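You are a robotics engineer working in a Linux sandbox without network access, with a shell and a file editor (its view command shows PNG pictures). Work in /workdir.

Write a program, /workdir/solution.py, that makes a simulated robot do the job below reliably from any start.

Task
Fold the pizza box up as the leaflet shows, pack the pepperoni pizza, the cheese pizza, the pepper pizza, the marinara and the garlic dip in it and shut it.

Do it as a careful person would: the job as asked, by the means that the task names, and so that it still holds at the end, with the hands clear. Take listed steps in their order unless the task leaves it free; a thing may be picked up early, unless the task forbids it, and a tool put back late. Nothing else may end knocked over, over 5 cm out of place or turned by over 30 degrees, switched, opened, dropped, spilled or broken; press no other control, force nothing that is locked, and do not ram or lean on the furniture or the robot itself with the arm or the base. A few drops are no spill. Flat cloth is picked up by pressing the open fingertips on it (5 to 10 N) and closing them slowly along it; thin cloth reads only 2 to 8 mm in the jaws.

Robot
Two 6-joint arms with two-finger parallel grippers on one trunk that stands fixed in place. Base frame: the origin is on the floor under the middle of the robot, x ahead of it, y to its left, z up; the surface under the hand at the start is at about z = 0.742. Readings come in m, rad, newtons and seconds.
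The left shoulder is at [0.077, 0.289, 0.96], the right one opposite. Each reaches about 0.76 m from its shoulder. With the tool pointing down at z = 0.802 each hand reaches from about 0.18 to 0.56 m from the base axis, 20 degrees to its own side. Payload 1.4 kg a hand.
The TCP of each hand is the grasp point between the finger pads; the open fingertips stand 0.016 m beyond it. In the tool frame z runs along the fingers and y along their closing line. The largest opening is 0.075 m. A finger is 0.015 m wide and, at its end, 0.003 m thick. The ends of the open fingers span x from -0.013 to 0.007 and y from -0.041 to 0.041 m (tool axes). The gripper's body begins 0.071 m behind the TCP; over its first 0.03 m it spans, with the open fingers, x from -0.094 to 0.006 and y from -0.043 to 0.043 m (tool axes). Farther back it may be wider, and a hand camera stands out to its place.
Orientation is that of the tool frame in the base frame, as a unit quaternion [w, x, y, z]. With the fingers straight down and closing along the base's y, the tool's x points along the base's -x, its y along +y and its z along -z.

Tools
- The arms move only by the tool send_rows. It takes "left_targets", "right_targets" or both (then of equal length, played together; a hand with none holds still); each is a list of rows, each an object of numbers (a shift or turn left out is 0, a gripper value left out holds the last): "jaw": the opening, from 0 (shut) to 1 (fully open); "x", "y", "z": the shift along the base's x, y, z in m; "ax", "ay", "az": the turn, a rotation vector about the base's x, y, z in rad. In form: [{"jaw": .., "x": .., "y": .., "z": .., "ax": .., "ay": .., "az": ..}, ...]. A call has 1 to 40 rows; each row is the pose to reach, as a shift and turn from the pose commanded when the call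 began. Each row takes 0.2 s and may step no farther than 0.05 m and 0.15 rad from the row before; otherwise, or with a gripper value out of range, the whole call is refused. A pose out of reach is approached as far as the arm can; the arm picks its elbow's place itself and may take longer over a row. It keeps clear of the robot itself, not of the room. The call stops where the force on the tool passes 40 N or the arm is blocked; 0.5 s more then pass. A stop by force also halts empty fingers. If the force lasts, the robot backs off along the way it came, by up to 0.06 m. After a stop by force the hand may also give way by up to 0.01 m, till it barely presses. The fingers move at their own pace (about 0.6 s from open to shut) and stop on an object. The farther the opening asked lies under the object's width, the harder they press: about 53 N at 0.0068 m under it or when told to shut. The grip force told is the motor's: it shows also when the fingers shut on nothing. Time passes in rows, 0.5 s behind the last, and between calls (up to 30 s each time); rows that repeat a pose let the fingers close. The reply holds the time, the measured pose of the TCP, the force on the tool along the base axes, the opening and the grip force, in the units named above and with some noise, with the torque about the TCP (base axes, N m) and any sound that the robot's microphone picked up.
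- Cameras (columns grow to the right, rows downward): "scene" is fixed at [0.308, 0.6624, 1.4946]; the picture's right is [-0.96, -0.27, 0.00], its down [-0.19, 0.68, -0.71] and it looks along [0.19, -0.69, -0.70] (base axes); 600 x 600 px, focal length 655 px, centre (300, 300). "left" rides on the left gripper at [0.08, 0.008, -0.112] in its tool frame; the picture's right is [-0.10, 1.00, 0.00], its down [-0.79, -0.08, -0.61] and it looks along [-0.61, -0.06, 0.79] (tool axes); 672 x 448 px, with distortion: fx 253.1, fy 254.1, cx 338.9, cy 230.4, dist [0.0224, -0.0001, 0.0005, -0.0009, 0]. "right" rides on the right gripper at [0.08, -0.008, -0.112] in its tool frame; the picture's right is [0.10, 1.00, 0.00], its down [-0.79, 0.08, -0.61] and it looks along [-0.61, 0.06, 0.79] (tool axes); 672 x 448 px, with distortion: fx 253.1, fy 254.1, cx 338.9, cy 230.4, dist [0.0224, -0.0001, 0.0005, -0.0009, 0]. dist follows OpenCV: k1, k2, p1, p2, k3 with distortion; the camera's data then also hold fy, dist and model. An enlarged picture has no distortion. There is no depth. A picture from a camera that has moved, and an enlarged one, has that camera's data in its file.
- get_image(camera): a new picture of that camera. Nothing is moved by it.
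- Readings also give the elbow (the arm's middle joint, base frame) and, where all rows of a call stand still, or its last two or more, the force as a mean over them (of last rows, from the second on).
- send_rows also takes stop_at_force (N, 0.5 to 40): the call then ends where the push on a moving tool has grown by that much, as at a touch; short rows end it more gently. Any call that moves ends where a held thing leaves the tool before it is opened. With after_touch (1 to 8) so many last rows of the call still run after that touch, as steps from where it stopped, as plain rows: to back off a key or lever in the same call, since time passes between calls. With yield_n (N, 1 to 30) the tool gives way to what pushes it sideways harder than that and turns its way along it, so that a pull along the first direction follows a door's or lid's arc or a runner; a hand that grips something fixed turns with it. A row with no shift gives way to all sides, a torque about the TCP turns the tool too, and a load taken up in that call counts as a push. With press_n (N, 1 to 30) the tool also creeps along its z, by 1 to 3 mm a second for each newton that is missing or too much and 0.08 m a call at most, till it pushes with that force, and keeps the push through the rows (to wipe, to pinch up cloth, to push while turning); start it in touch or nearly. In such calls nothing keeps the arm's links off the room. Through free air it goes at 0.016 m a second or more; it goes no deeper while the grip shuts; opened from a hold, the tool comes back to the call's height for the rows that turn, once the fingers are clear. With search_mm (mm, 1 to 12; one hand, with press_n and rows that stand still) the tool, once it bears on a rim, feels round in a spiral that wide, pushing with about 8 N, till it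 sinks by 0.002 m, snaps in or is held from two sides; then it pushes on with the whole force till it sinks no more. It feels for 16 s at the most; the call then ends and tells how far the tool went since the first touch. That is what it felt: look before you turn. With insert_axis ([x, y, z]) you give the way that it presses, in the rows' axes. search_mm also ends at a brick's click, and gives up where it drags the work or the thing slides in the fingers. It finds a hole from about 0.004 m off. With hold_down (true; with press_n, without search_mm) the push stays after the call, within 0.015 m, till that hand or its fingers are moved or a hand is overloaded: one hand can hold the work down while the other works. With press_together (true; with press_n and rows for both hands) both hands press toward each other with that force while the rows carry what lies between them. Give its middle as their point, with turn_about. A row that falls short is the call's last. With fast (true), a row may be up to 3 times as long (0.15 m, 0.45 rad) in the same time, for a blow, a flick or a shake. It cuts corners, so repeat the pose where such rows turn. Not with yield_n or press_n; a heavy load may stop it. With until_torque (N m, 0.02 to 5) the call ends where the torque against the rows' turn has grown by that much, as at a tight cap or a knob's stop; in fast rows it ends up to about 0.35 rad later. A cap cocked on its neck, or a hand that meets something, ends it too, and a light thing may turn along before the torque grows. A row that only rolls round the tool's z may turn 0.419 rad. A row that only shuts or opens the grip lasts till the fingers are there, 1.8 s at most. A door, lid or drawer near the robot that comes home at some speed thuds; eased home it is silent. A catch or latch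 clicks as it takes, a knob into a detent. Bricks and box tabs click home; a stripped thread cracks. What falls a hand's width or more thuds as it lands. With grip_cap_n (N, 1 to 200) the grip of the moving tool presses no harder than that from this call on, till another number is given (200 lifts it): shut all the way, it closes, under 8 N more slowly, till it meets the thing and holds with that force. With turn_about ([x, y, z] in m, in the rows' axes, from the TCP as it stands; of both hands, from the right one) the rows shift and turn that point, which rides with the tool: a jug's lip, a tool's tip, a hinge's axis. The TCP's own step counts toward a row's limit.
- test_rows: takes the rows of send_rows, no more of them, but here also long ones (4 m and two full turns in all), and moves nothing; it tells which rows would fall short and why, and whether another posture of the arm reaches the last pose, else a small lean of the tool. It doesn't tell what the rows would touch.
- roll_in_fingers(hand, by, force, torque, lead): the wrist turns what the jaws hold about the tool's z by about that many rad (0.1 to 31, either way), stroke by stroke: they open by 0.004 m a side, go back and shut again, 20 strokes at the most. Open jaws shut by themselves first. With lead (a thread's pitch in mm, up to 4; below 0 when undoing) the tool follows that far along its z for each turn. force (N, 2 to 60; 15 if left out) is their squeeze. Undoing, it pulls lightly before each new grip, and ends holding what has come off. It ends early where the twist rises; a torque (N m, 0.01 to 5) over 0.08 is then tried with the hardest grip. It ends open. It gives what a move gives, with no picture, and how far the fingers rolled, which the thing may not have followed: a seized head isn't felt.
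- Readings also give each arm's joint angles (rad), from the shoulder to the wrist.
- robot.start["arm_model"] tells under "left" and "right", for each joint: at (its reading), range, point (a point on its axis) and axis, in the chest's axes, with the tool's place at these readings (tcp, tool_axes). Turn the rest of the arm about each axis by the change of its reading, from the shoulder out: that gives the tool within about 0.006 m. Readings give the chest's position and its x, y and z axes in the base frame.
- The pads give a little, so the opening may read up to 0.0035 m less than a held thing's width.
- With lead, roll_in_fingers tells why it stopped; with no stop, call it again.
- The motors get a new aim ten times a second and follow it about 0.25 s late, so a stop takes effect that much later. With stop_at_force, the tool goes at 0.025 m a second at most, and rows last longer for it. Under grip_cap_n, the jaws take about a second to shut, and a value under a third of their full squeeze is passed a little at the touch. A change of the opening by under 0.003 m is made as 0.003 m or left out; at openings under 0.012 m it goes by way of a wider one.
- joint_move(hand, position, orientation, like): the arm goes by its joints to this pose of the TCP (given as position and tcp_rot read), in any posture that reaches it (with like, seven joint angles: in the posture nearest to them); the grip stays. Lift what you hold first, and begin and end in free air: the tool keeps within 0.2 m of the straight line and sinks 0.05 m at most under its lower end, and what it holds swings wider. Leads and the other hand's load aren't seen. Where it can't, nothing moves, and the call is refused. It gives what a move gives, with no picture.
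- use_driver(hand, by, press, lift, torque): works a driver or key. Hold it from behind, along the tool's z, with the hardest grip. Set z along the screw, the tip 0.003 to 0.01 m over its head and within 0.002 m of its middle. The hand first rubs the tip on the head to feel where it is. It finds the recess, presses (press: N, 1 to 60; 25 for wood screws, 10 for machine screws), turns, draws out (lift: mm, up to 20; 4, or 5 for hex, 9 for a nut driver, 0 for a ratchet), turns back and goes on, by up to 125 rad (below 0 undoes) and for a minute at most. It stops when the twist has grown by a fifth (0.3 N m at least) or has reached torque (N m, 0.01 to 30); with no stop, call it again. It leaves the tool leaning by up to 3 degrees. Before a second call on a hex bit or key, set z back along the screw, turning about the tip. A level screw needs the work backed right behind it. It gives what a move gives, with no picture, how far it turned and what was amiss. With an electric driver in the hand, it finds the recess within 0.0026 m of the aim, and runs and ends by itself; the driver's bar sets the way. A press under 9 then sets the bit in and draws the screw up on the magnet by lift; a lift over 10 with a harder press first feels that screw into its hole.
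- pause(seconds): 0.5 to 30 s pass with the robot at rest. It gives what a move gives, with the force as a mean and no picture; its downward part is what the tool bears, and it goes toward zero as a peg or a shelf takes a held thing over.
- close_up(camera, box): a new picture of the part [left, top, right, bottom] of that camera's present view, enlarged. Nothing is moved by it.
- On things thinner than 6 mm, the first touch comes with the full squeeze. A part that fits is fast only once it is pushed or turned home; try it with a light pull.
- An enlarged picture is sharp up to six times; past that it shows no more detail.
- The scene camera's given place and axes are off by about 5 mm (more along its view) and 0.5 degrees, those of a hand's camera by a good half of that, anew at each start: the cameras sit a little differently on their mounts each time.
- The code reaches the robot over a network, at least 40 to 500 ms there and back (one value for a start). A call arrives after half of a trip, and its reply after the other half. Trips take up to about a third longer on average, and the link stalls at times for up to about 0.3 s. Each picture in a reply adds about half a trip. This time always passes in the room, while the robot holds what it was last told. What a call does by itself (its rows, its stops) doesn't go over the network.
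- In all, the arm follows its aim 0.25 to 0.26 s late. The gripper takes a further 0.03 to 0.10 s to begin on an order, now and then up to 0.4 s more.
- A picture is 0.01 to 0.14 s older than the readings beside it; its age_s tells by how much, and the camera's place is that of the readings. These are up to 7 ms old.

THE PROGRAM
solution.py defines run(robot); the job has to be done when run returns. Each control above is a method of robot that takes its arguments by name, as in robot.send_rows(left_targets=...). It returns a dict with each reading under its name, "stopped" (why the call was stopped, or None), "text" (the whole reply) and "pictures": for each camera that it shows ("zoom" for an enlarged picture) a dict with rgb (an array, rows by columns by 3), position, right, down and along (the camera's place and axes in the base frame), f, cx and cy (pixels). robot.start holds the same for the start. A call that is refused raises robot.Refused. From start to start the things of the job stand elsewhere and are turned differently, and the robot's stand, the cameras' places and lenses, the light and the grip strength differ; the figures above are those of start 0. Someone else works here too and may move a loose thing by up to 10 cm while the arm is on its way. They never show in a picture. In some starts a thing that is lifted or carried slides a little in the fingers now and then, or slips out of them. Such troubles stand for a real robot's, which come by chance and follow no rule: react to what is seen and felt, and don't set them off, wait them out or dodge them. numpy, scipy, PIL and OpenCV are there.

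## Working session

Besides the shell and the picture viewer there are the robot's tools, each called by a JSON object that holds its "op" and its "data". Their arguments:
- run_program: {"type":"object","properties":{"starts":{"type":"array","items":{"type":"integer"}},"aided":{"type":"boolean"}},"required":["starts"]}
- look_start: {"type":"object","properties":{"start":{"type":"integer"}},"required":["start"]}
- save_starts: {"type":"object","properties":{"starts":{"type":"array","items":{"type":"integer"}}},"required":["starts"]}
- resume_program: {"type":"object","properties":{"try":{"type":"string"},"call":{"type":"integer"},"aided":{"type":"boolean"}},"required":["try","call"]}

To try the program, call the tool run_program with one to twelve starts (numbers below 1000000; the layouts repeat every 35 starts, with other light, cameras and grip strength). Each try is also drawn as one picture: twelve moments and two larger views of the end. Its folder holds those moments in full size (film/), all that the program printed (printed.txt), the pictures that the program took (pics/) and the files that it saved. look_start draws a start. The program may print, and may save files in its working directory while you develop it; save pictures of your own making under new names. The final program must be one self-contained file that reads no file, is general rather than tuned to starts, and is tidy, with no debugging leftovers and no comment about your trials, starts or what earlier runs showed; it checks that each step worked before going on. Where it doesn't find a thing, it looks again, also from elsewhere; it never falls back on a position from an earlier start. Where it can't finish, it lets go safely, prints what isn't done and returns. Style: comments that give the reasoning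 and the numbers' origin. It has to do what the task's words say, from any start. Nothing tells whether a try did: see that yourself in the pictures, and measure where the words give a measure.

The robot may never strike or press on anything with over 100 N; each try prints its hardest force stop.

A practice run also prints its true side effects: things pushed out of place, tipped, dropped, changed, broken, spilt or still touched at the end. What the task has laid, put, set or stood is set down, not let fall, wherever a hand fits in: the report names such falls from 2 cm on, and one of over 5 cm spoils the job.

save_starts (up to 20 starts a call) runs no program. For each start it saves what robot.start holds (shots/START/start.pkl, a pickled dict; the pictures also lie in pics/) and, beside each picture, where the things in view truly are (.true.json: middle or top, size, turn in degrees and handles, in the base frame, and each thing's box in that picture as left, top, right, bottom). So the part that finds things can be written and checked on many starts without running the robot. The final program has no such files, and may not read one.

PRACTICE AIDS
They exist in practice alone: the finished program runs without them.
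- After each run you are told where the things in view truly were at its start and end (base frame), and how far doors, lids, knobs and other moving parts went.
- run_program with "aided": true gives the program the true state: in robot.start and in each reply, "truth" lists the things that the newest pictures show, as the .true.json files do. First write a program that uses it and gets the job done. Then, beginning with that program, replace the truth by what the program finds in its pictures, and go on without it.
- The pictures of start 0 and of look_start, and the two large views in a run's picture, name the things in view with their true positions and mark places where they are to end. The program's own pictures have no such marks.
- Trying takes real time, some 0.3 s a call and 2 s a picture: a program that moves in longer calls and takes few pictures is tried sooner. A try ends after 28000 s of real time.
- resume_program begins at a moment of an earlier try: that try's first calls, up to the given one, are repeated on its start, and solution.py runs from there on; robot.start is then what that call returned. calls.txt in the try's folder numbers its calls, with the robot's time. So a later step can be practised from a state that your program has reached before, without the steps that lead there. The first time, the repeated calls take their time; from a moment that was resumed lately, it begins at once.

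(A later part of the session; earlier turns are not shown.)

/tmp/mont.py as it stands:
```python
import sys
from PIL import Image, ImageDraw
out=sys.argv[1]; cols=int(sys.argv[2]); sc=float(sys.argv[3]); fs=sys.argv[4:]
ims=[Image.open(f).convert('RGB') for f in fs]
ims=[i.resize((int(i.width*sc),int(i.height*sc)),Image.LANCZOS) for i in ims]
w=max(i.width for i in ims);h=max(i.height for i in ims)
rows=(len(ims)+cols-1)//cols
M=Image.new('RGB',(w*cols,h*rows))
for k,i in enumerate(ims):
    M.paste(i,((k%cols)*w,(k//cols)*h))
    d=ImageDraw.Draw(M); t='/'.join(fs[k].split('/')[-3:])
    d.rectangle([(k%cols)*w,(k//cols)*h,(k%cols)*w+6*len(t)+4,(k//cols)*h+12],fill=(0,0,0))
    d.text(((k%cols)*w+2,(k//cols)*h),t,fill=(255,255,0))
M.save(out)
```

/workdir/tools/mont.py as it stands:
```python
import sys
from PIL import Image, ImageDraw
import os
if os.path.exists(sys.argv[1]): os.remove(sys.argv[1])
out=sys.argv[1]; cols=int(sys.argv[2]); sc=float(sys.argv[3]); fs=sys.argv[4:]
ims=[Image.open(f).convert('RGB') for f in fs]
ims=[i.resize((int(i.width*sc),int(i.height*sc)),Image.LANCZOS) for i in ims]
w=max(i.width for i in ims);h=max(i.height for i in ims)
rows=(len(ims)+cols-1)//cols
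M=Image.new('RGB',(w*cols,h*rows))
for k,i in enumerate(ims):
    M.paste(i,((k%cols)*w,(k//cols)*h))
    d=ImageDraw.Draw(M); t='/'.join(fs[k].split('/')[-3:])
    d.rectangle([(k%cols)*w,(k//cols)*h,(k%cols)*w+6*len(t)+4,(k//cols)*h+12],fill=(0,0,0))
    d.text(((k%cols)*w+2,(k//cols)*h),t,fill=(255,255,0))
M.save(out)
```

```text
truly, parts that move: pizza box front wall turns from 90 (shut) to 0 (open) degrees: -0 at the start, -0 to 90.7 on the way, 89.5 at the end; pizza box wall top turns from 90 (shut) to 0 (open) degrees: -0 at the start, -0.2 to 83.7 on the way, 81.6 at the end; pizza box inner wall turns from 90 (shut) to 0 (open) degrees: -0 at the start, -0 to 154.9 on the way, 97.5 at the end; pizza box right front ear turns from 90 (shut) to 0 (open) degrees: -0 at the start, -47 to 140.3 on the way, 89.6 at the end; pizza box right side turns from 90 (shut) to 0 (open) degrees: 0 at the start, 0 to 152.8 on the way, 89.3 at the end; pizza box left front ear turns from 90 (shut) to 0 (open) degrees: -0 at the start, -42.9 to 139.9 on the way, 89.6 at the end; pizza box left side turns from 90 (shut) to 0 (open) degrees: 0 at the start, 0 to 151.7 on the way, 89.4 at the end; pizza box back wall turns from 90 (shut) to 0 (open) degrees: -0 at the start, -1.8 to 90.5 on the way, 87.5 at the end

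start 34: the program ran to its end; ended at 2748 s after 802 calls; force stops 0; side effects: pz cheese broken; picture: runs/102_start34/film.png
truly, at the start (base frame, m): pizza box middle [0.399, -0.109, 0.733], turned -89.0 degrees; pepperoni pizza middle [0.538, 0.166, 0.749], turned -90.0 degrees; pizza box inside top [0.401, -0.109, 0.735], turned -89.0 degrees; cheese pizza middle [0.464, 0.167, 0.749], turned -88.0 degrees; pepper pizza middle [0.39, 0.167, 0.749], turned -91.0 degrees; marinara middle [0.319, 0.208, 0.75], turned -91.0 degrees; garlic dip middle [0.318, 0.128, 0.75], turned -91.0 degrees; pizza box wall top middle [0.27, -0.112, 0.733], turned to -0.0 degrees (shut 90.0, open 0.0); pizza box front wall middle [0.298, -0.111, 0.733], turned to -0.0 degrees (shut 90.0, open 0.0); pizza box inner wall middle [0.243, -0.112, 0.733], turned to 0.0 degrees (shut 90.0, open 0.0); pizza box left front ear middle [0.294, 0.005, 0.733], turned to -0.0 degrees (shut 90.0, open 0.0); orange t-shirt middle [0.345, 0.414, 0.758], its own corners (two of the hem, then the upper outer ends) [[0.367, 0.359, 0.737], [0.321, 0.385, 0.733], [0.379, 0.423, 0.733], [0.2, 0.416, 0.739]], the middle of its top edge [0.308, 0.455, 0.733], 20% lying open; wooden serving board middle [0.423, 0.167, 0.736], turned -91.0 degrees; pizza box left side middle [0.397, 0.007, 0.733], turned to 0.0 degrees (shut 90.0, open 0.0); yo-yo middle [0.55, 0.296, 0.748], turned -91.0 degrees; pizza box right front ear middle [0.3, -0.227, 0.733], turned to -0.0 degrees (shut 90.0, open 0.0)
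truly, at the end (base frame, m): pizza box inside top [0.356, -0.105, 0.735], turned -66.0 degrees; folded orange t-shirt middle [0.299, -0.364, 0.763], turned -92.0 degrees; orange t-shirt middle [0.345, 0.414, 0.758], its own corners (two of the hem, then the upper outer ends) [[0.367, 0.359, 0.737], [0.321, 0.385, 0.733], [0.379, 0.423, 0.733], [0.2, 0.416, 0.739]], the middle of its top edge [0.308, 0.455, 0.733], 20% lying open; folded orange t-shirt middle [0.297, -0.374, 0.742], turned -94.0 degrees; pizza box right side middle [0.391, -0.189, 0.758], turned to 89.7 degrees (shut 90.0, open 0.0); pizza box right lid wing middle [0.393, -0.182, 0.76], turned to 93.7 degrees (shut 90.0, open 0.0); prize tray middle [0.523, -0.35, 0.747], turned -91.0 degrees; crayons middle [0.542, 0.401, 0.742], turned -85.0 degrees; pizza box wall top middle [0.287, -0.135, 0.783], turned to 84.2 degrees (shut 90.0, open 0.0); yo-yo middle [0.55, 0.296, 0.748], turned -91.0 degrees; pizza box front wall middle [0.284, -0.136, 0.758], turned to 89.4 degrees (shut 90.0, open 0.0); pizza box inner wall middle [0.29, -0.134, 0.759], turned to 94.9 degrees (shut 90.0, open 0.0); wooden serving board middle [0.423, 0.167, 0.736], turned -91.0 degrees; pizza box lid flap middle [0.294, -0.132, 0.756], turned to 84.7 degrees (shut 90.0, open 0.0); pizza box lid middle [0.361, -0.103, 0.779], turned to 95.0 degrees (shut 90.0, open 0.0); pizza box back wall middle [0.425, -0.074, 0.758], turned to 87.6 degrees (shut 90.0, open 0.0)
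truly, parts that move: pizza box wall top turns from 90 (shut) to 0 (open) degrees: -0 at the start, -0.4 to 86.2 on the way, 84.2 at the end; pizza box front wall turns from 90 (shut) to 0 (open) degrees: -0 at the start, -0.1 to 90.7 on the way, 89.4 at the end; pizza box inner wall turns from 90 (shut) to 0 (open) degrees: 0 at the start, 0 to 155 on the way, 94.9 at the end; pizza box left front ear turns from 90 (shut) to 0 (open) degrees: -0 at the start, -48.4 to 137.2 on the way, 89.6 at the end; pizza box left side turns from 90 (shut) to 0 (open) degrees: 0 at the start, 0 to 153.2 on the way, 90.3 at the end; pizza box right front ear turns from 90 (shut) to 0 (open) degrees: -0 at the start, -34.6 to 139.7 on the way, 89.6 at the end; pizza box right side turns from 90 (shut) to 0 (open) degrees: 0 at the start, 0 to 149.7 on the way, 89.7 at the end; pizza box back wall turns from 90 (shut) to 0 (open) degrees: -0 at the start, -7.8 to 90.5 on the way, 87.6 at the end
Trouble when trying to pack the cheese pizza: the cheese pizza isn't in the left hand
```

```bash
cd /workdir; cat runs/102_start34/printed.txt; ls runs/102_start34/pics/*.png | sed 's/.*\///; s/.png//' | tail -48 | tr '\n' ' '; echo; sed -n '620,740p' runs/102_start34/calls.txt | awk '{print $1,$2,substr($4,1,1)}' | tr '\n' ';'
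```

```text
Trouble when trying to pack the cheese pizza: the cheese pizza isn't in the left hand
561_left 568_left 571_right 581_right 584_left 591_left 594_right 601_right 603_right 607_left 614_left 617_right 620_left 659_left 661_left 664_right 671_right 674_right 679_right 685_right 688_left 694_left 706_left 709_right 712_left 715_left 721_left 729_right 732_left 735_left 740_left 747_right 751_left 754_left 763_left 774_right 777_left 780_left 785_left 792_right 794_right 802_right 804_right 806_right 808_right 833_left 835_right 860_left 
620 2244.7 s;621 2246.2 s;622 2250.6 s;623 2256.7 s;624 2256.9 g;625 2258.3 s;626 2262.2 s;627 2264.0 s;628 2266.3 s;629 2269.1 s;630 2269.3 g;631 2274.7 s;632 2279.7 s;633 2279.9 g;634 2285.2 s;635 2286.8 s;636 2287.9 s;637 2289.0 s;638 2290.2 s;639 2290.4 g;640 2292.5 s;641 2294.0 s;642 2295.1 s;643 2299.7 s;644 2304.4 s;645 2309.5 s;646 2311.5 s;647 2313.6 s;648 2314.6 s;649 2318.7 s;650 2318.9 g;651 2324.9 s;652 2329.7 s;653 2329.9 g;654 2335.0 s;655 2339.9 s;656 2340.2 g;657 2345.4 s;658 2347.0 s;659 2347.2 g;660 2349.3 s;661 2350.8 s;662 2351.9 s;663 2356.5 s;664 2360.5 s;665 2360.7 g;666 2362.1 s;667 2363.2 s;668 2367.0 s;669 2368.9 s;670 2371.2 s;671 2378.1 s;672 2382.9 s;673 2383.1 g;674 2388.9 s;675 2394.5 s;676 2394.7 g;677 2400.3 s;678 2402.0 s;679 2402.2 g;680 2404.2 s;681 2405.7 s;682 2410.1 s;683 2414.4 s;684 2414.6 g;685 2416.3 s;686 2420.0 s;687 2422.0 s;688 2424.3 s;689 2430.5 s;690 2436.1 s;691 2436.3 g;692 2443.1 s;693 2446.6 s;694 2446.8 g;695 2454.1 s;696 2456.1 s;697 2456.3 g;698 2458.3 s;699 2459.5 s;700 2460.6 s;701 2461.8 s;702 2462.9 s;703 2464.4 s;704 2468.8 s;705 2473.9 s;706 2474.1 g;707 2475.5 s;708 2476.7 s;709 2477.8 s;710 2479.0 s;711 2480.1 s;712 2484.4 s;713 2486.4 s;714 2488.7 s;715 2495.6 s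;716 2500.0 s;717 2500.2 g;718 2505.6 s;719 2510.0 s;720 2510.2 g;721 2517.5 s;722 2519.0 s;723 2519.2 g;724 2521.2 s;725 2522.7 s;726 2527.0 s;727 2531.5 s;728 2531.7 g;729 2533.1 s;730 2537.5 s;731 2539.6 s;732 2541.9 s;733 2547.9 s;734 2553.7 s;735 2553.9 g;736 2559.9 s;737 2560.2 g;738 2562.7 s;739 2564.6 s;740 2570.9 s;
```

View /workdir/runs/102_start34/film.png

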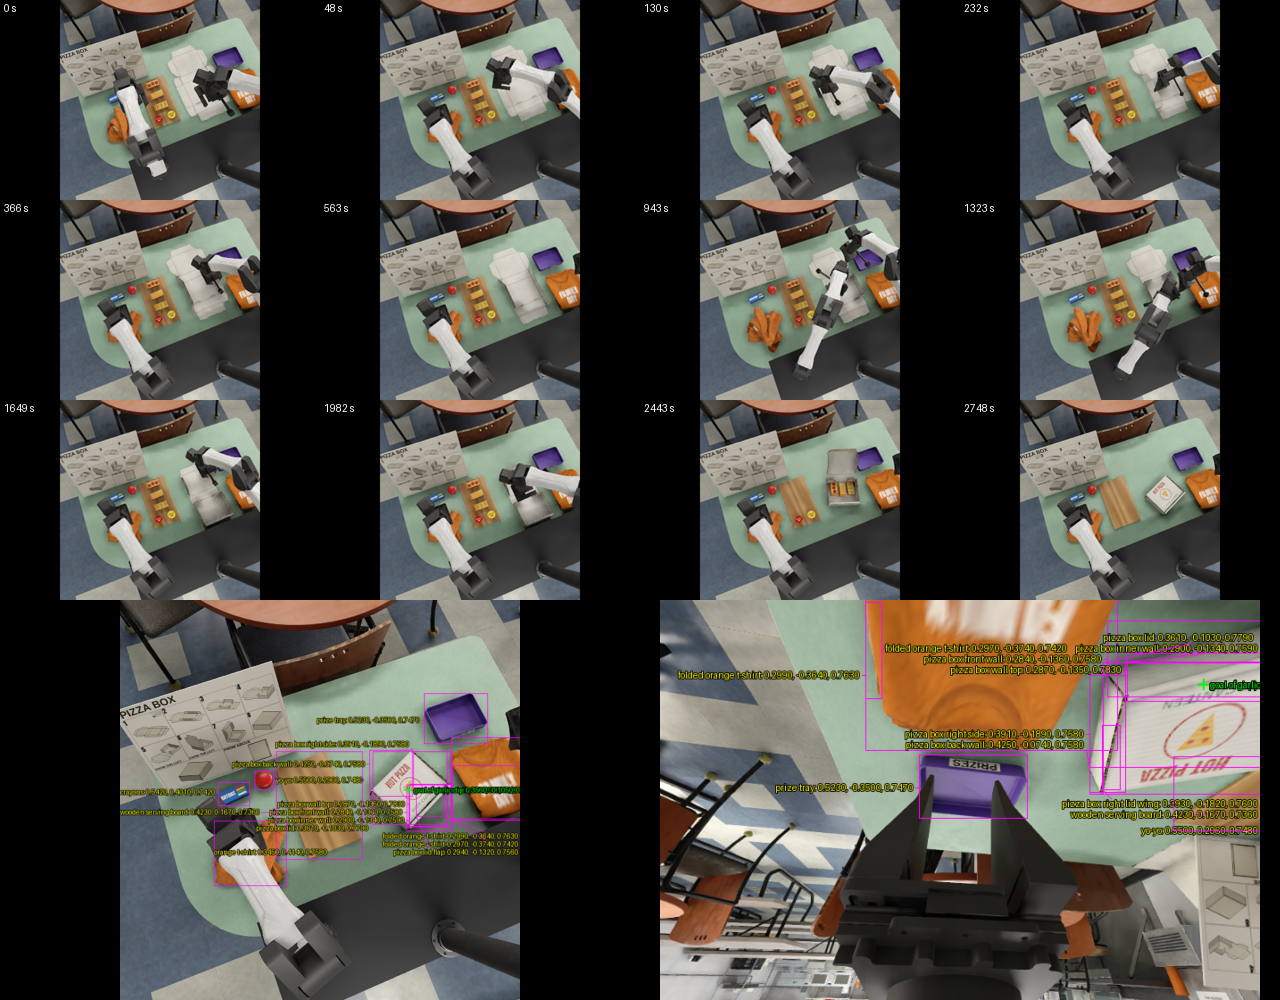

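```bash
cd /workdir && P=runs/102_start34/pics; python3 tools/mont.py v/a.png 3 0.75 $P/688_left.png $P/694_left.png $P/706_left.png $P/709_right.png $P/712_left.png $P/715_left.png $P/721_left.png $P/729_right.png $P/747_right.png
```

```text
(no output)
```

View /workdir/v/a.png

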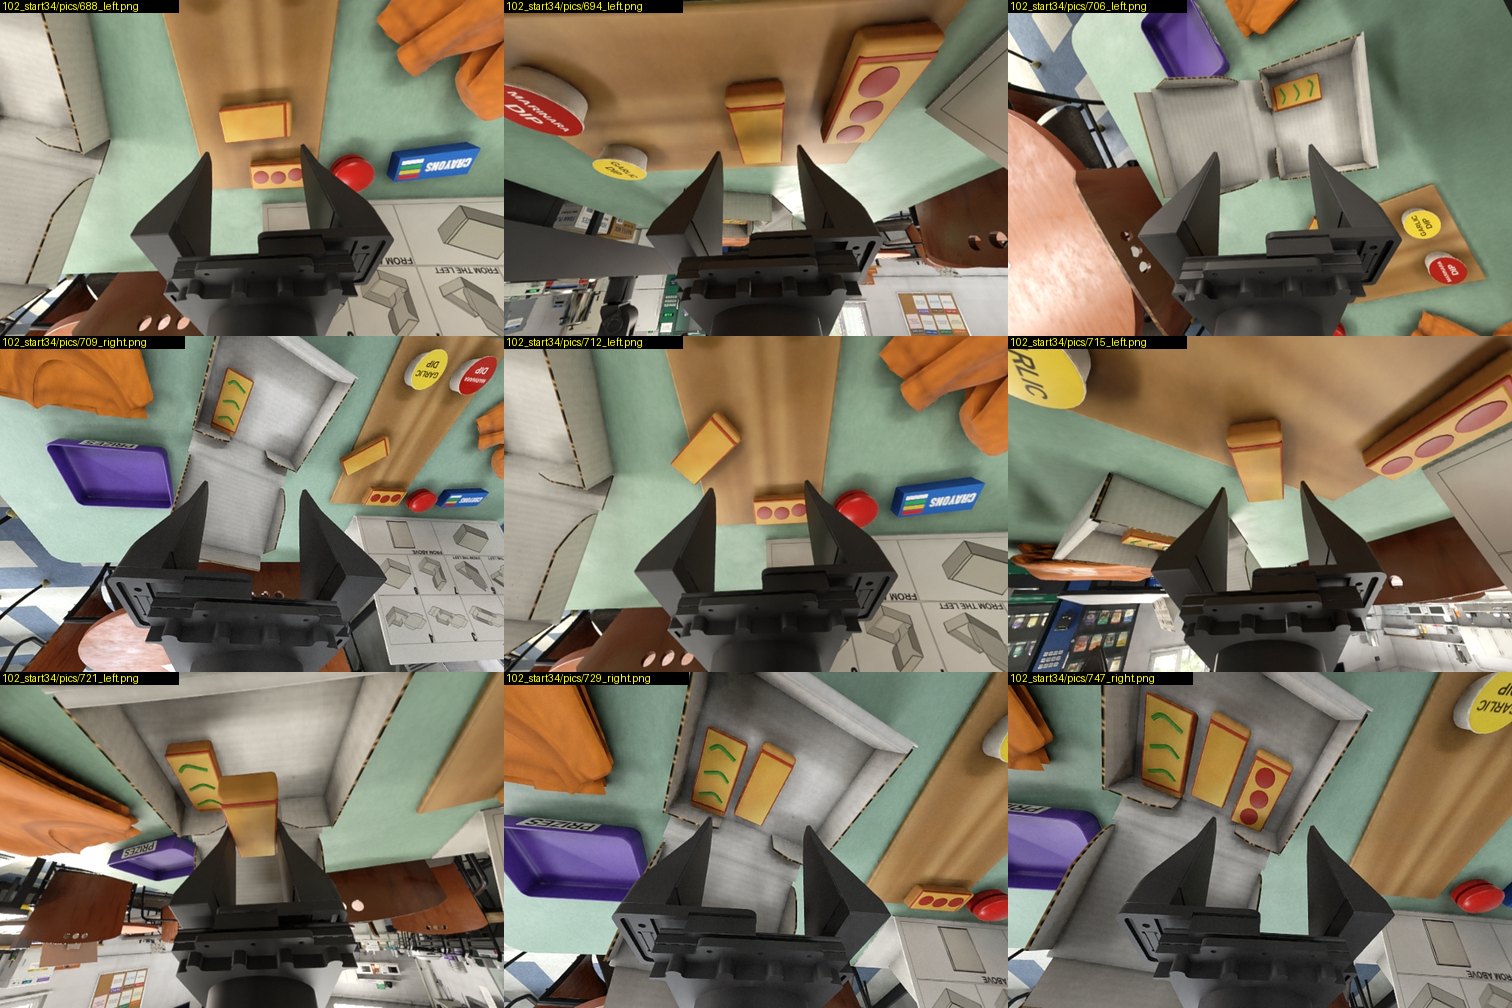

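```bash
cd /workdir; cat exp_grip.py exp_gentle.py exp_drop.py | head -90
```

```text
_rows=Arm.rows
def rows(self,steps):
    r,c=_rows(self,steps)
    if _S.get('omit'):
        for x in r: del x['jaw']
    return r,c
Arm.rows=rows
_call=Cell.call
def call(self,c,**k):
    t=self.belief.reading['time'];r=_call(self,c,**k)
    if 'out' in _S and self.last_moved: _S['out'].append('%.1f/%.1f%s(%.1f)'%(r[self.last_moved+'_finger_gap']*1000,r[self.last_moved+'_finger_force'],'S'+r['stopped'][7:10] if r['stopped'] else '',r['time']-t))
    return r
Cell.call=call
@guarded
def run(robot):
    cell=begin(robot);survey(cell)
    for name in ("pepper pizza","cheese pizza","pepperoni pizza"):
        n=0
        while n<48:
            try:
                look_for(cell,name)
                options=[(abs(s-25),partial(pack_path,cell,name,t,s,0)) for t in (0,180) for s in (15,25,35,45)]
                options=[(d,partial(lambda m,*a:m()[:2],m,0,m.args[2:])) for d,m in options]
                hand,make=reach_for_food(cell,name,options)
                near,(around,held)=make()
                cell.settle(hand,near[1:]);cell.move(hand,[around],speed=50,rest=1)
                while n<48:
                    p='BABCBD'[n%6];n+=1;out=_S['out']=[]
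                    cell.move(hand,[held],rest=10,grip_cap_n=1.8 if p=='D' else 2.5)
                    h=held;gap=cell.belief.gap(hand)
                    if gap<25: cell.move(hand,[around,raised(around,60)],rest=3);break
                    if p=='B': h=held._replace(squeeze=False,gap=gap-.5);cell.arms[hand].step=h
                    up=raised(h,45);side=up._replace(tool=pose((-12,0,10))@up.tool)
                    _S['omit']=p=='C'
                    cell.move(hand,[up,side,up,side,up,side,up],speed=60,rest=1)
                    if cell.belief.gap(hand)>25: cell.move(hand,[h],speed=80,rest=1)
                    _S['omit']=0
                    if cell.belief.gap(hand)<25:
                        note('CYC',name[:7].strip(),p,*out,'DROP');cell.move(hand,[raised(around,60)],rest=3);break
                    cell.move(hand,[around._replace(gap=60+n*7%6)],rest=3)
                    note('CYC',name[:7].strip(),p,*out[:-1])
                else: cell.lift_off(hand)
            except Trouble as e:
                _S['omit']=0;note('no',e);cell.let_go();break
    for h in HANDS: cell.park(h)
@guarded
def run(robot):
    cell=begin(robot);survey(cell)
    for s in HANDS:
        try: fold_flap(cell,s,FARTHEST,1)
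        except Trouble as t: note('TROUBLE',t);cell.let_go()
        note('JOB',s,cell.belief[s])
_mv=Cell.move
def move(self,hand,steps,speed=120,rest=0,**k):
    if len(steps)==10 and len(steps[0].load):
        rng=_S.setdefault('rng',np.random.default_rng(int(self.lane[0,3]*100)));done=_S.setdefault('dropped',set());key=len(self.packed)
        if key not in done and not _S.get('last') and rng.random()<.4:
            done.add(key);n=int(rng.choice([1,2,3,3,4,4,5,5,6,7,8,10]));note('FORCED DROP',n);_S['last']=1
            _mv(self,hand,steps[:n],speed,1)
            s=steps[n-1]._replace(squeeze=False,gap=52);self.arms[hand].step=s
            _mv(self,hand,[s],speed,2);snap(self,r=300)
            steps=steps[n-1:]
        else: _S['last']=0
    return _mv(self,hand,steps,speed,rest,**k)
Cell.move=move
```

```bash
cd /workdir && cat src/dev.py | cut -c1-220; grep -h " held" runs/097_start*/printed.txt | cut -c1-170 | head -8; ls runs | sed 's/_start.*//' | uniq -c | tail -25 | tr '\n' ' '
```

```text
# ======================= development only =======================
import pickle as _pk, os as _os, time as _time
np.set_printoptions(precision=1,suppress=True,linewidth=220)
_log=open('log.txt','w'); _S={'n':0,'calls':0,'truth':{},'cell':None}
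def note(*a):
    _log.write(' '.join(f'{x:.2f}' if isinstance(x,(float,np.floating)) else str(x) for x in a)+'\n');_log.flush()
_N={'left side':'left','right side':'right','front wall':'front','wall top':'top','inner wall':'inner','back wall':'back','left lid wing':'left flap','right lid wing':'right flap','front flap':'lip','lid flap':'lip'}
def _sh(n): return {'left':'L','right':'R'}.get(n,''.join(w[0] for w in n.split()) if ' ' in n else n)
class Spy:
    def __init__(s,r): s._r=r; s.start=r.start; s.Refused=r.Refused; s._t(r.start)
    def _t(s,r):
        _S['truth']={_N.get(n:=x['name'].replace('pizza box ',''),n):x for x in r.get('truth',[])}
    def __getattr__(s,n):
        def f(**k):
            r=getattr(s._r,n)(**k);_S['calls']+=1;s._t(r)
            for l in r['text'].split('\n'):
                if any(w in l for w in('sound','click','heard','thud','left the','slip','reach','stopped')): note('  TEXT',l)
            return r
        return f
def truth(full=False):
    T=_S['truth'];b=T.get('pizza box')
    now={_sh(k):(f"{v['now']:.0f}" if abs(v['now'])>2.5 else '0') for k,v in sorted(T.items()) if 'now' in v}
    if b: now['box']='(%.0f %.0f %.0f y%.0f t%.0f)'%(*np.array(b['centre'])*1000,b['yaw']+90,b['tilt'])
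    old=_S.setdefault('told',{});out=' '.join(f'{k}={v}' for k,v in now.items() if old.get(k,'0')!=v or(full and v!='0'));old.update(now)
    return 'T '+out if out else ''
def est(b): return f"E {b['box'][[0,1,2,5]]} "+' '.join(f'{_sh(k)}={b[k]:.0f}'+'?'*(k in b.vague()) for k in sorted(CREASES) if abs(b[k])>2.5)
def show(cell,h,t='',finger=0):
    b=cell.belief;a=cell.arms[h];want=apply(inverse(b.box)@a.step.tool,TIP+(0,finger*a.step.gap/2,0));r=b.reading
    note(f"#{_S['calls']} {t} {h[0]} tip",cell.tip(h,finger),'err',cell.tip(h,finger)-want,'rot',np.degrees(rotvec(b.tool(h)[:3,:3]@a.step.tool[:3,:3].T))@b.box[:3,:3],'F',np.array(r[h+'_ft_force']),f"gap {b.gap(h):.1f}/
def tell_fit(self,view):
    _S['q'].append(f'{self.share:.2f}'+','.join(map(_sh,self.doubted[:3])))
    im=view.rgb[...,::-1].copy();l=self.outline(view,np.arange(len(EDGE_POINT)),self.robot_solids(view.camera))
    for p,s in zip(l.pixels,self.support(view,l)): cv2.circle(im,(int(p[0]*8),int(p[1]*8)),7,(255,0,0) if s>.5 else (0,0,255),-1,cv2.LINE_AA,3)
    cv2.imwrite(f"fit_{_S['calls']:03}_{view.camera}.jpg",im)
_see=Belief.see_box
def _see_box(self,view,*a):
    n=f"{_S['calls']:03}_{view.camera}";_S['q']=[]
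    pre=(self.state.copy(),self.covariance.copy(),{k:v for k,v in self.reading.items() if k!='pictures'})
    _pk.dump((pre,{k:v for k,v in view.__dict__.items() if k!='tree'},_S['truth'],{k:v for k,v in _S['start'].items() if k!='pictures'}),open(f'look_{n}.pkl','wb'))
    ok=_see(self,view,*a)
    e,t=errs(self) if ok else "LOST",truth()
    if e or t or len(_S['q'])>1 or self.share<.85: note(f"  look {n} q={'/'.join(_S['q'])}",e,t)
    return ok
Belief.see_box=_see_box
def snap(cell,p=(0,0,20),r=130,cam='scene'):
    v=cell.close_up(apply(cell.belief.box,p),r) if cam=='scene' else cell.picture(cam)
    cv2.imwrite(f"snap_{_S['calls']:03}.jpg",v.rgb[...,::-1]);note('  snap',_S['calls'],truth())
def mark(cell,name):
    cell.belief.reading=cell.robot.pause(seconds=.5)
    d={k:v for k,v in cell.__dict__.items() if k not in('robot','belief','arms','scene')};d['_locked']=cell.belief.locked
    _pk.dump((_S['start'],cell.belief.state,cell.belief.covariance,{h:(a.command,a.joints,a.heading,tuple(a.step)) for h,a in cell.arms.items()},d,_S['calls']),open(f'mark_{name}.pkl','wb'))
    note('MARK',name,'call',_S['calls'],'t',cell.belief.reading['time'])
def begin(robot,saved=None):
    robot=Spy(robot);_S['start']=now=robot.start
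    if saved is None: return Cell(robot)
    robot.start,x,P,arms,d,_S['calls']=_pk.load(open(saved,'rb'));_S['start']=robot.start
    cell=Cell(robot);cell.__dict__.update(d);b=cell.belief;b.state,b.covariance,b.reading=x,P,now;b.locked=d.get('_locked',set())
    for h,a in cell.arms.items(): a.command,a.joints,a.heading,s=arms[h];a.step=Step(*s);a.step=a.step._replace(push=np.r_[a.step.push,0,0,0][:6])
    return cell
def zoomtip(cell,h,box=(270,140,410,233)):
    im=cell.robot.close_up(camera=h,box=list(box))['pictures']['zoom']['rgb'];cv2.imwrite(f"snap_{_S['calls']:03}.jpg",np.asarray(im)[...,::-1])
def brief(a):
    if isinstance(a,dict): return '{'+' '.join(f'{_sh(k)}:{brief(v)}' for k,v in a.items())+'}'
    if isinstance(a,(tuple,list)): return '('+' '.join(map(brief,a))+')'
    if isinstance(a,np.ndarray): return brief(list(a[:3,3] if len(a)==4 and a.ndim>1 else 100*a[:,2] if a.ndim>1 else a))
    return f'{a:.0f}' if isinstance(a,(float,np.floating)) else str(a)[:30]
def guarded(f):
    def run(robot):
        try: f(robot)
        except Exception:
            import traceback;note(traceback.format_exc()[-700:])
    return run
def errs(b):
    T=_S['truth'];out=[f"{_sh(k)}={b[k]:.0f}{'?'*(k in b.vague())}"+(f"({T[k]['now']:.0f})" if k in T else '') for k in CREASES if k in b.vague() or k in T and abs(b[k]-T[k]['now'])>3.5]
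    if 'pizza box' in T:
        t=T['pizza box'];d=b['box'][[0,1,2,5]]-[*np.array(t['centre'])*1000,t['yaw']+90]
        if np.abs(d-_S.get('d',0)).max()>2.5: out.append(f'dbox={d}');_S['d']=d
    elif not T: return est(b)
    return 'E '+' '.join(out) if out else ''
def play(robot,first=0,last=99,saved=None):
    cell=begin(robot,saved)
    if not saved: survey(cell);mark(cell,'0')
    for i,job in list(enumerate(jobs(cell)))[first:last]:
        insist(cell,job);mark(cell,str(i+1))
    return cell

F={'rough':0}
def tell_food(n,fits): F[n]=fits
def keep(cell,view):
    b=cell.belief
    pre=(b.state.copy(),b.covariance.copy(),{k:v for k,v in b.reading.items() if k!='pictures'})
    _pk.dump((pre,{k:v for k,v in view.__dict__.items() if k!='tree'},_S['truth'],{k:v for k,v in _S['start'].items() if k!='pictures'}),open(f"food_{_S['calls']:03}_{view.camera}.pkl",'wb'))
_nf=note_food
def note_food(cell,view,*a):
    keep(cell,view);r=_nf(cell,view,*a);T=_S['truth'];out=[];cv2.imwrite(f"food_{_S['calls']:03}.jpg",view.rgb[...,::-1])
    for n in sorted(r):
        s=n[:7].strip()+'%.2f'%max(f[0] for f in F[n])
        if n in T:
            c=np.array(T[n]['centre'])*1000-(0,0,T[n]['size'][2]*500);d=cell.food[n][:3,3]-c
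            if n in cell.packed and 'pizza box' in T:
                t=T['pizza box'];q=apply(inverse(pose(np.array(t['centre'])*1000,rz(t['yaw']+90))),c);d=cell.packed[n][:3,3]-q
                if np.abs(q-_S.get(n,0)).max()>2: s+=f"@{brief(q)}y{T[n]['yaw']-t['yaw']-90:.0f}";_S[n]=q
            if np.abs(d).max()>3.5: s+='d'+brief(d)
        out.append(s)
    note(f"  food {_S['calls']}{view.camera[0]}",*out);return r
     12 077       1 078       1 079       1 080       1 081       1 082      12 083       2 084       3 085       4 086      12 087       4 088       2 089       2 090      12 091       4 092      12 093      12 094       1 095       1 096      12 097       2 098       1 099      12 100      12 102 
```

```bash
cd /workdir && for d in runs/09[347]_start*; do f=$d/log.txt; [ -f $f ] || continue; echo "$(basename $d | cut -c1-3,10-) $(grep -h '^ridge' $f | tail -1 | cut -d' ' -f3-) $(grep -c ' press [0-9]' $f) $(grep -h ' home ' $f | tail -1 | sed 's/.*tip//; s/err.*rot/rot/; s/gap.*//; s/  */ /g') $(grep -A4 ' home ' $f | grep -o ' top=[0-9]*' | tail -1) end$(grep -o ' T .*' $f | grep -o ' top=[0-9]*' | tail -1)"; done
```

```text
093105 (-70, 30, 0) 4  [-64.6 -73.3 48.1] rot [-0.8 -1.6 0.3] F [-4.2 -0.1 32.8]   top=90 end top=89
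093106 (-70, 30, 0) 1  [-66.8 -73. 47.7] rot [-1. -0.6 -0.1] F [-1.6 -0.7 29. ]   top=85 end top=85
093107 (-70, 30, 0) 1  [-66.4 -73.7 46. ] rot [-0.9 -0.9 0.3] F [-2.8 0.2 29.1]   top=85 end top=84
093108 (-70, 30, 0) 1  [-68.5 -73.6 48. ] rot [-1.1 -0.6 0.2] F [-3.1 -1.2 33.2]   top=88 end top=87
093109 (-70, 30, 0) 1  [-66.8 -72.5 50.2] rot [-0.7 -1. 0.2] F [-3. -2.1 33.1]   top=88 end top=87
093110 (-70, 30, 0) 1  [-66.1 -72.9 45.7] rot [-0.9 -1. 0.1] F [-2.6 -1.9 30.4]   top=86 end top=86
093113 (-70, 30, 0) 1  [-64.9 -73. 47.5] rot [-1.3 -1.4 -0.1] F [-3. -0.1 31.4]   top=89 end top=86
093114 (-70, 30, 0) 1  [-67.3 -75.1 47. ] rot [-1.2 -0.7 -0. ] F [-3.2 -1.4 30.5]   top=87 end top=86
093116 (-70, 30, 0) 1  [-70. -74.1 46.6] rot [-1.2 -0.1 -0.5] F [-3.5 -1.1 29.4]   top=86 end top=86
093118 (-70, 30, 0) 1  [-69. -73.1 47.3] rot [-1. -0.1 -0.1] F [-5.8 -1.1 32.6]   top=88 end top=87
093122 (-70, 30, 0) 1  [-69.2 -74.7 47. ] rot [-1.2 -0.2 -0.1] F [-1.8 -2.3 30.6]   top=86 end top=85
09377 (-70, 30, 0) 1  [-67.9 -74.2 47.5] rot [-1.1 -0.3 -0.6] F [-4.3 -0.5 31.4]   top=87 end top=84
094105 (-70, 30, 0) 1  [-65.7 -72.7 48.8] rot [-0.7 -1.3 0.3] F [-3.9 -0.1 32.9]   top=88 end top=88
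094111 (-70, 30, 0) 4  [-70.4 -74.8 45.8] rot [-1.5 0. -0.5] F [-2.2 -0.4 29.5]   top=85 end top=85
094112 (-70, 30, 0) 1  [-66.9 -73.9 48.2] rot [-1. -0.4 -0.4] F [-3.5 -0.3 32.6]   top=87 end top=86
094113 (-70, 30, 0) 2  [-64.9 -73.6 48.1] rot [-0.9 -1.4 0.1] F [-1.9 1.1 30.1]   top=87 end top=86
094115 (-70, 30, 0) 1  [-66.9 -73.4 47.1] rot [-1.1 -0.8 -0.3] F [-2.5 -0.6 29.3]   top=87 end top=86
094117 (-70, 30, 0) 4  [-66.9 -75.2 45.9] rot [-1.2 -0.9 -0.1] F [-4.3 -1.7 29.5]   top=86 end top=85
094119 (-70, 30, 0) 1  [-65. -73.2 47.5] rot [-1.1 -1.2 -0.1] F [-3.8 -1.2 31.5]   top=91 end top=90
094120 (-70, 30, 0) 4  [-62.6 -73.9 48.5] rot [-1.1 -1.6 -0.1] F [-3.2 0.4 30.2]   top=91 end top=90
094121 (-70, 30, 0) 1  [-67.1 -73. 48.1] rot [-1. -0.7 -0.2] F [-3.9 0.2 30.8]   top=90 end top=88
094123 (-70, 30, 0) 2  [-68.7 -72.2 47.9] rot [-0.9 -0.7 -0.1] F [-2.5 0.5 31.5]   top=87 end top=87
094124 (-70, 30, 0) 2  [-72.1 -74.6 45.9] rot [-1.3 0.5 0. ] F [-0.7 0.1 28.4]   top=85 end top=84
09477 (-70, 30, 0) 1  [-69.3 -73.5 48.1] rot [-1.1 -0.5 -0.1] F [-5.3 0.1 31.1]   top=87 end top=86
097123 (-55, 30, 0) 8  [-68. -57.8 47.8] rot [-1.2 -0.8 0.1] F [-4.4 0.1 31.2]   top=87 end top=86
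097124 (-70, 30, 0) 2  [-72.8 -73.8 45.5] rot [-1.3 -0.6 0.1] F [-1.8 -0.4 29.6]   top=85 end top=84
097140 (-70, 30, 0) 1  [-64. -72.9 48. ] rot [-1.1 -1.7 -0.2] F [-2.4 -0.5 33.6]   top=94 end top=91
097141 (-70, 30, 0) 2  [-68.4 -72.8 47.7] rot [-0.9 -0.6 -0. ] F [-3.2 -0.5 28.8]   top=86 end top=85
097142 (-70, 30, 0) 2  [-65.2 -74. 46.3] rot [-0.9 -1.1 0.2] F [-1.2 1.1 29.6]   top=84 end top=83
097143 (-70, 30, 0) 4  [-65.1 -75.2 47.8] rot [-1.3 -1.2 0.2] F [-2.8 -0.2 30.7]   top=86 end top=85
097144 (-55, 30, 0) 1  [-68. -57.6 49.9] rot [-0.8 -0.8 -0. ] F [-5.3 -2. 34.2]   top=88 end top=87
097145 (-55, 30, 0) 3  [-67.7 -58.5 45.9] rot [-0.9 -1.1 0.2] F [-2.4 -1. 30.8]   top=88 end top=86
097146 (-70, 30, 0) 1  [-70.2 -75.6 45.8] rot [-1.3 -0.1 -0.2] F [-1.7 -0.1 29.4]   top=85 end top=84
097147 (-70, 30, 0) 2  [-69.9 -72.6 47.8] rot [-0.9 -0.2 -0.1] F [-4.4 0.2 31.8]   top=87 end top=86
097148 (-70, 30, 0) 4  [-66.1 -73.6 47.7] rot [-1. -0.6 -0.3] F [-3.4 -0.3 32. ]   top=88 end top=87
097149 (-70, 30, 0) 1  [-69.8 -73. 46.3] rot [-1.2 -0.1 -0.4] F [-3.5 -1.4 30.3]   top=86 end top=86
```

```bash
cd /workdir && cat > tools/ends.py <<'E'
import sys,glob,json,cv2,numpy as np,os
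out=[]
for d in sorted(glob.glob(f'/workdir/runs/{sys.argv[1]}_start*')):
    P=sorted(glob.glob(d+'/pics/*.png'),key=lambda p:int(os.path.basename(p).split('_')[0]))
    def food(p):
        h=cv2.cvtColor(cv2.imread(p),cv2.COLOR_BGR2HSV)[20:230,230:440]
        return ((h[...,0]>22)&(h[...,0]<32)&(h[...,1]>130)).sum()>250 and (((h[...,0]<6)|(h[...,0]>174))&(h[...,1]>150)).sum()>500
    a=next((p for p in P[-4::-1] if food(p)),P[-4])
    ims=[cv2.resize(cv2.imread(p)[0:290,170:500],(250,220),interpolation=cv2.INTER_AREA) for p in (a,P[-1])]
    im=np.hstack(ims);cv2.putText(im,d.split('start')[1],(4,18),0,.6,(0,255,255),2);out.append(im)
while len(out)%3: out.append(out[0]*0)
cv2.imwrite('/workdir/v/a.png',np.vstack([np.hstack(out[i:i+3]) for i in range(0,len(out),3)]))
E
python3 tools/ends.py 102
```

```text
(no output)
```

View /workdir/v/a.png

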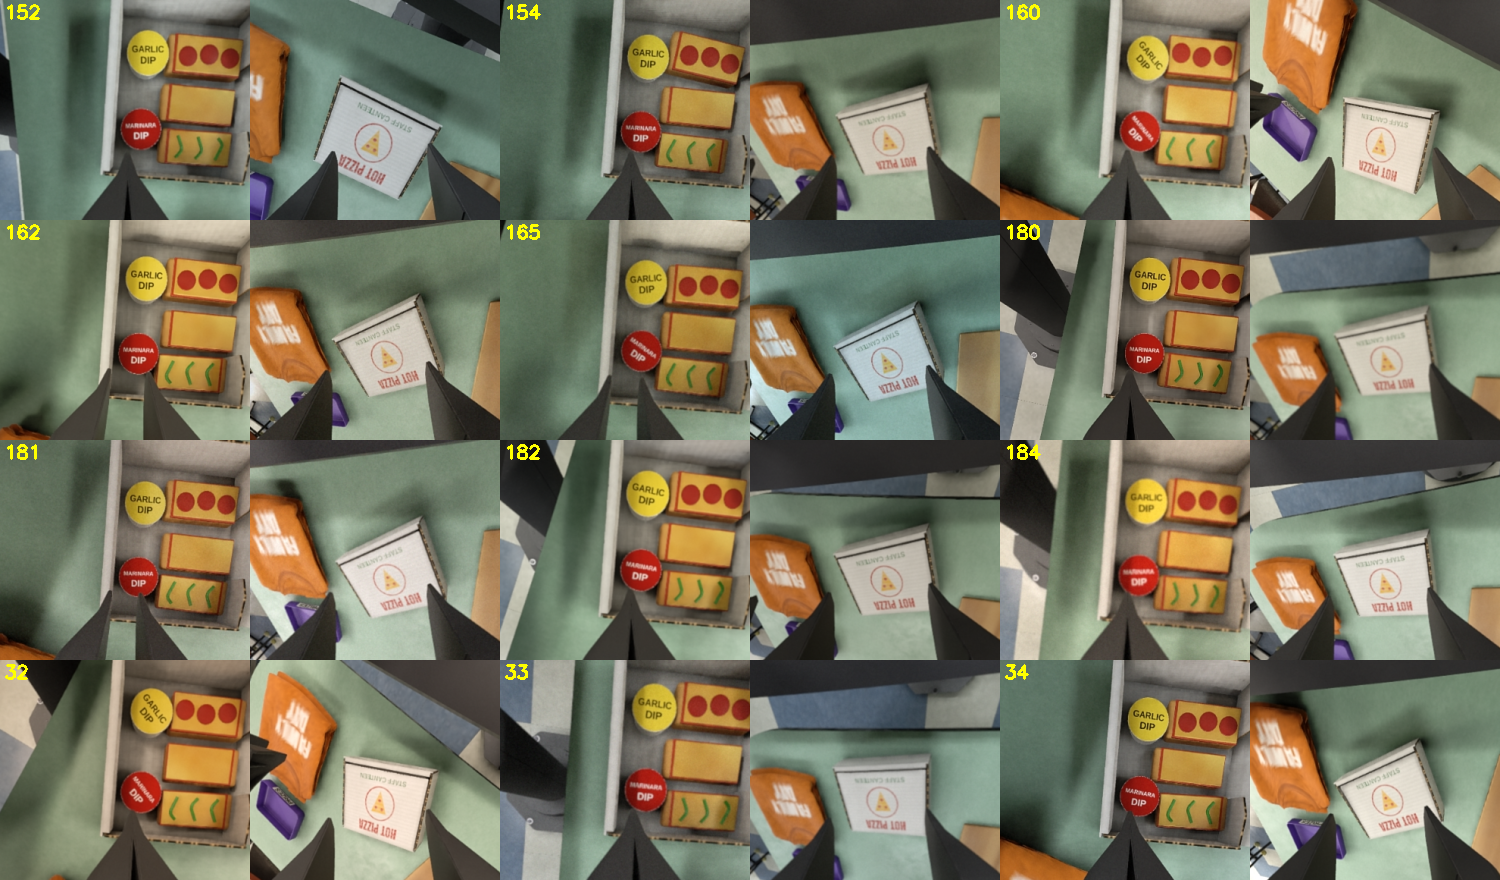

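```bash
cd /workdir && python3 - <<'E'
import cv2,numpy as np
P='runs/102_start34/pics/'
L=[('688_left',340,162),('694_left',335,165),('712_left',270,152),('715_left',330,168),('721_left',332,188),('729_right',352,148),('747_right',283,118),('774_right',283,118)]
ims=[]
for n,x,y in L:
    im=cv2.resize(cv2.imread(P+n+'.png')[y-70:y+70,x-70:x+70],None,fx=2.6,fy=2.6,interpolation=cv2.INTER_CUBIC);cv2.putText(im,n,(4,18),0,.6,(255,255,0),2);ims.append(im)
cv2.imwrite('v/a.png',np.vstack([np.hstack(ims[:4]),np.hstack(ims[4:])]))
E
```

```text
(no output)
```

View /workdir/v/a.png

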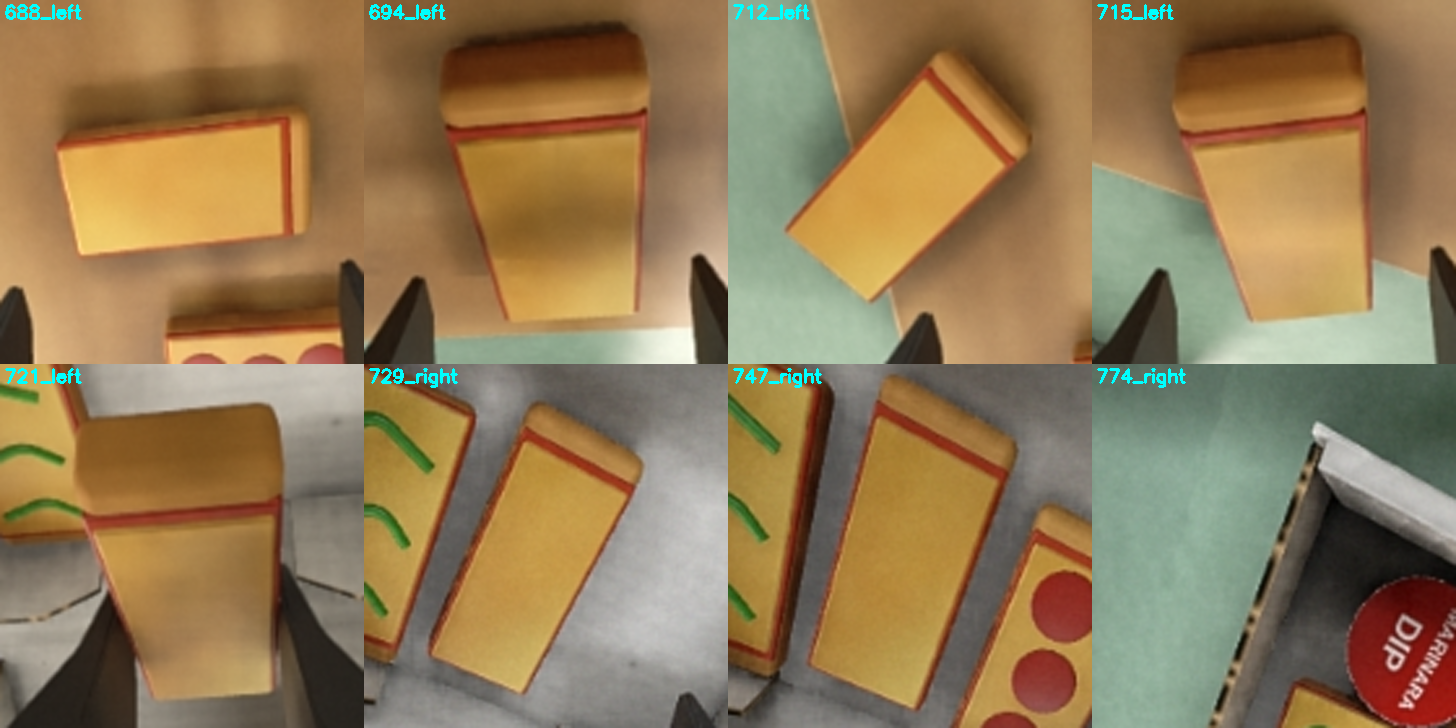

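```bash
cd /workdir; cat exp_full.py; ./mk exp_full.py
```

```text
@guarded
def run(robot):
    cell=play(robot)
    for h in HANDS: cell.park(h)
```

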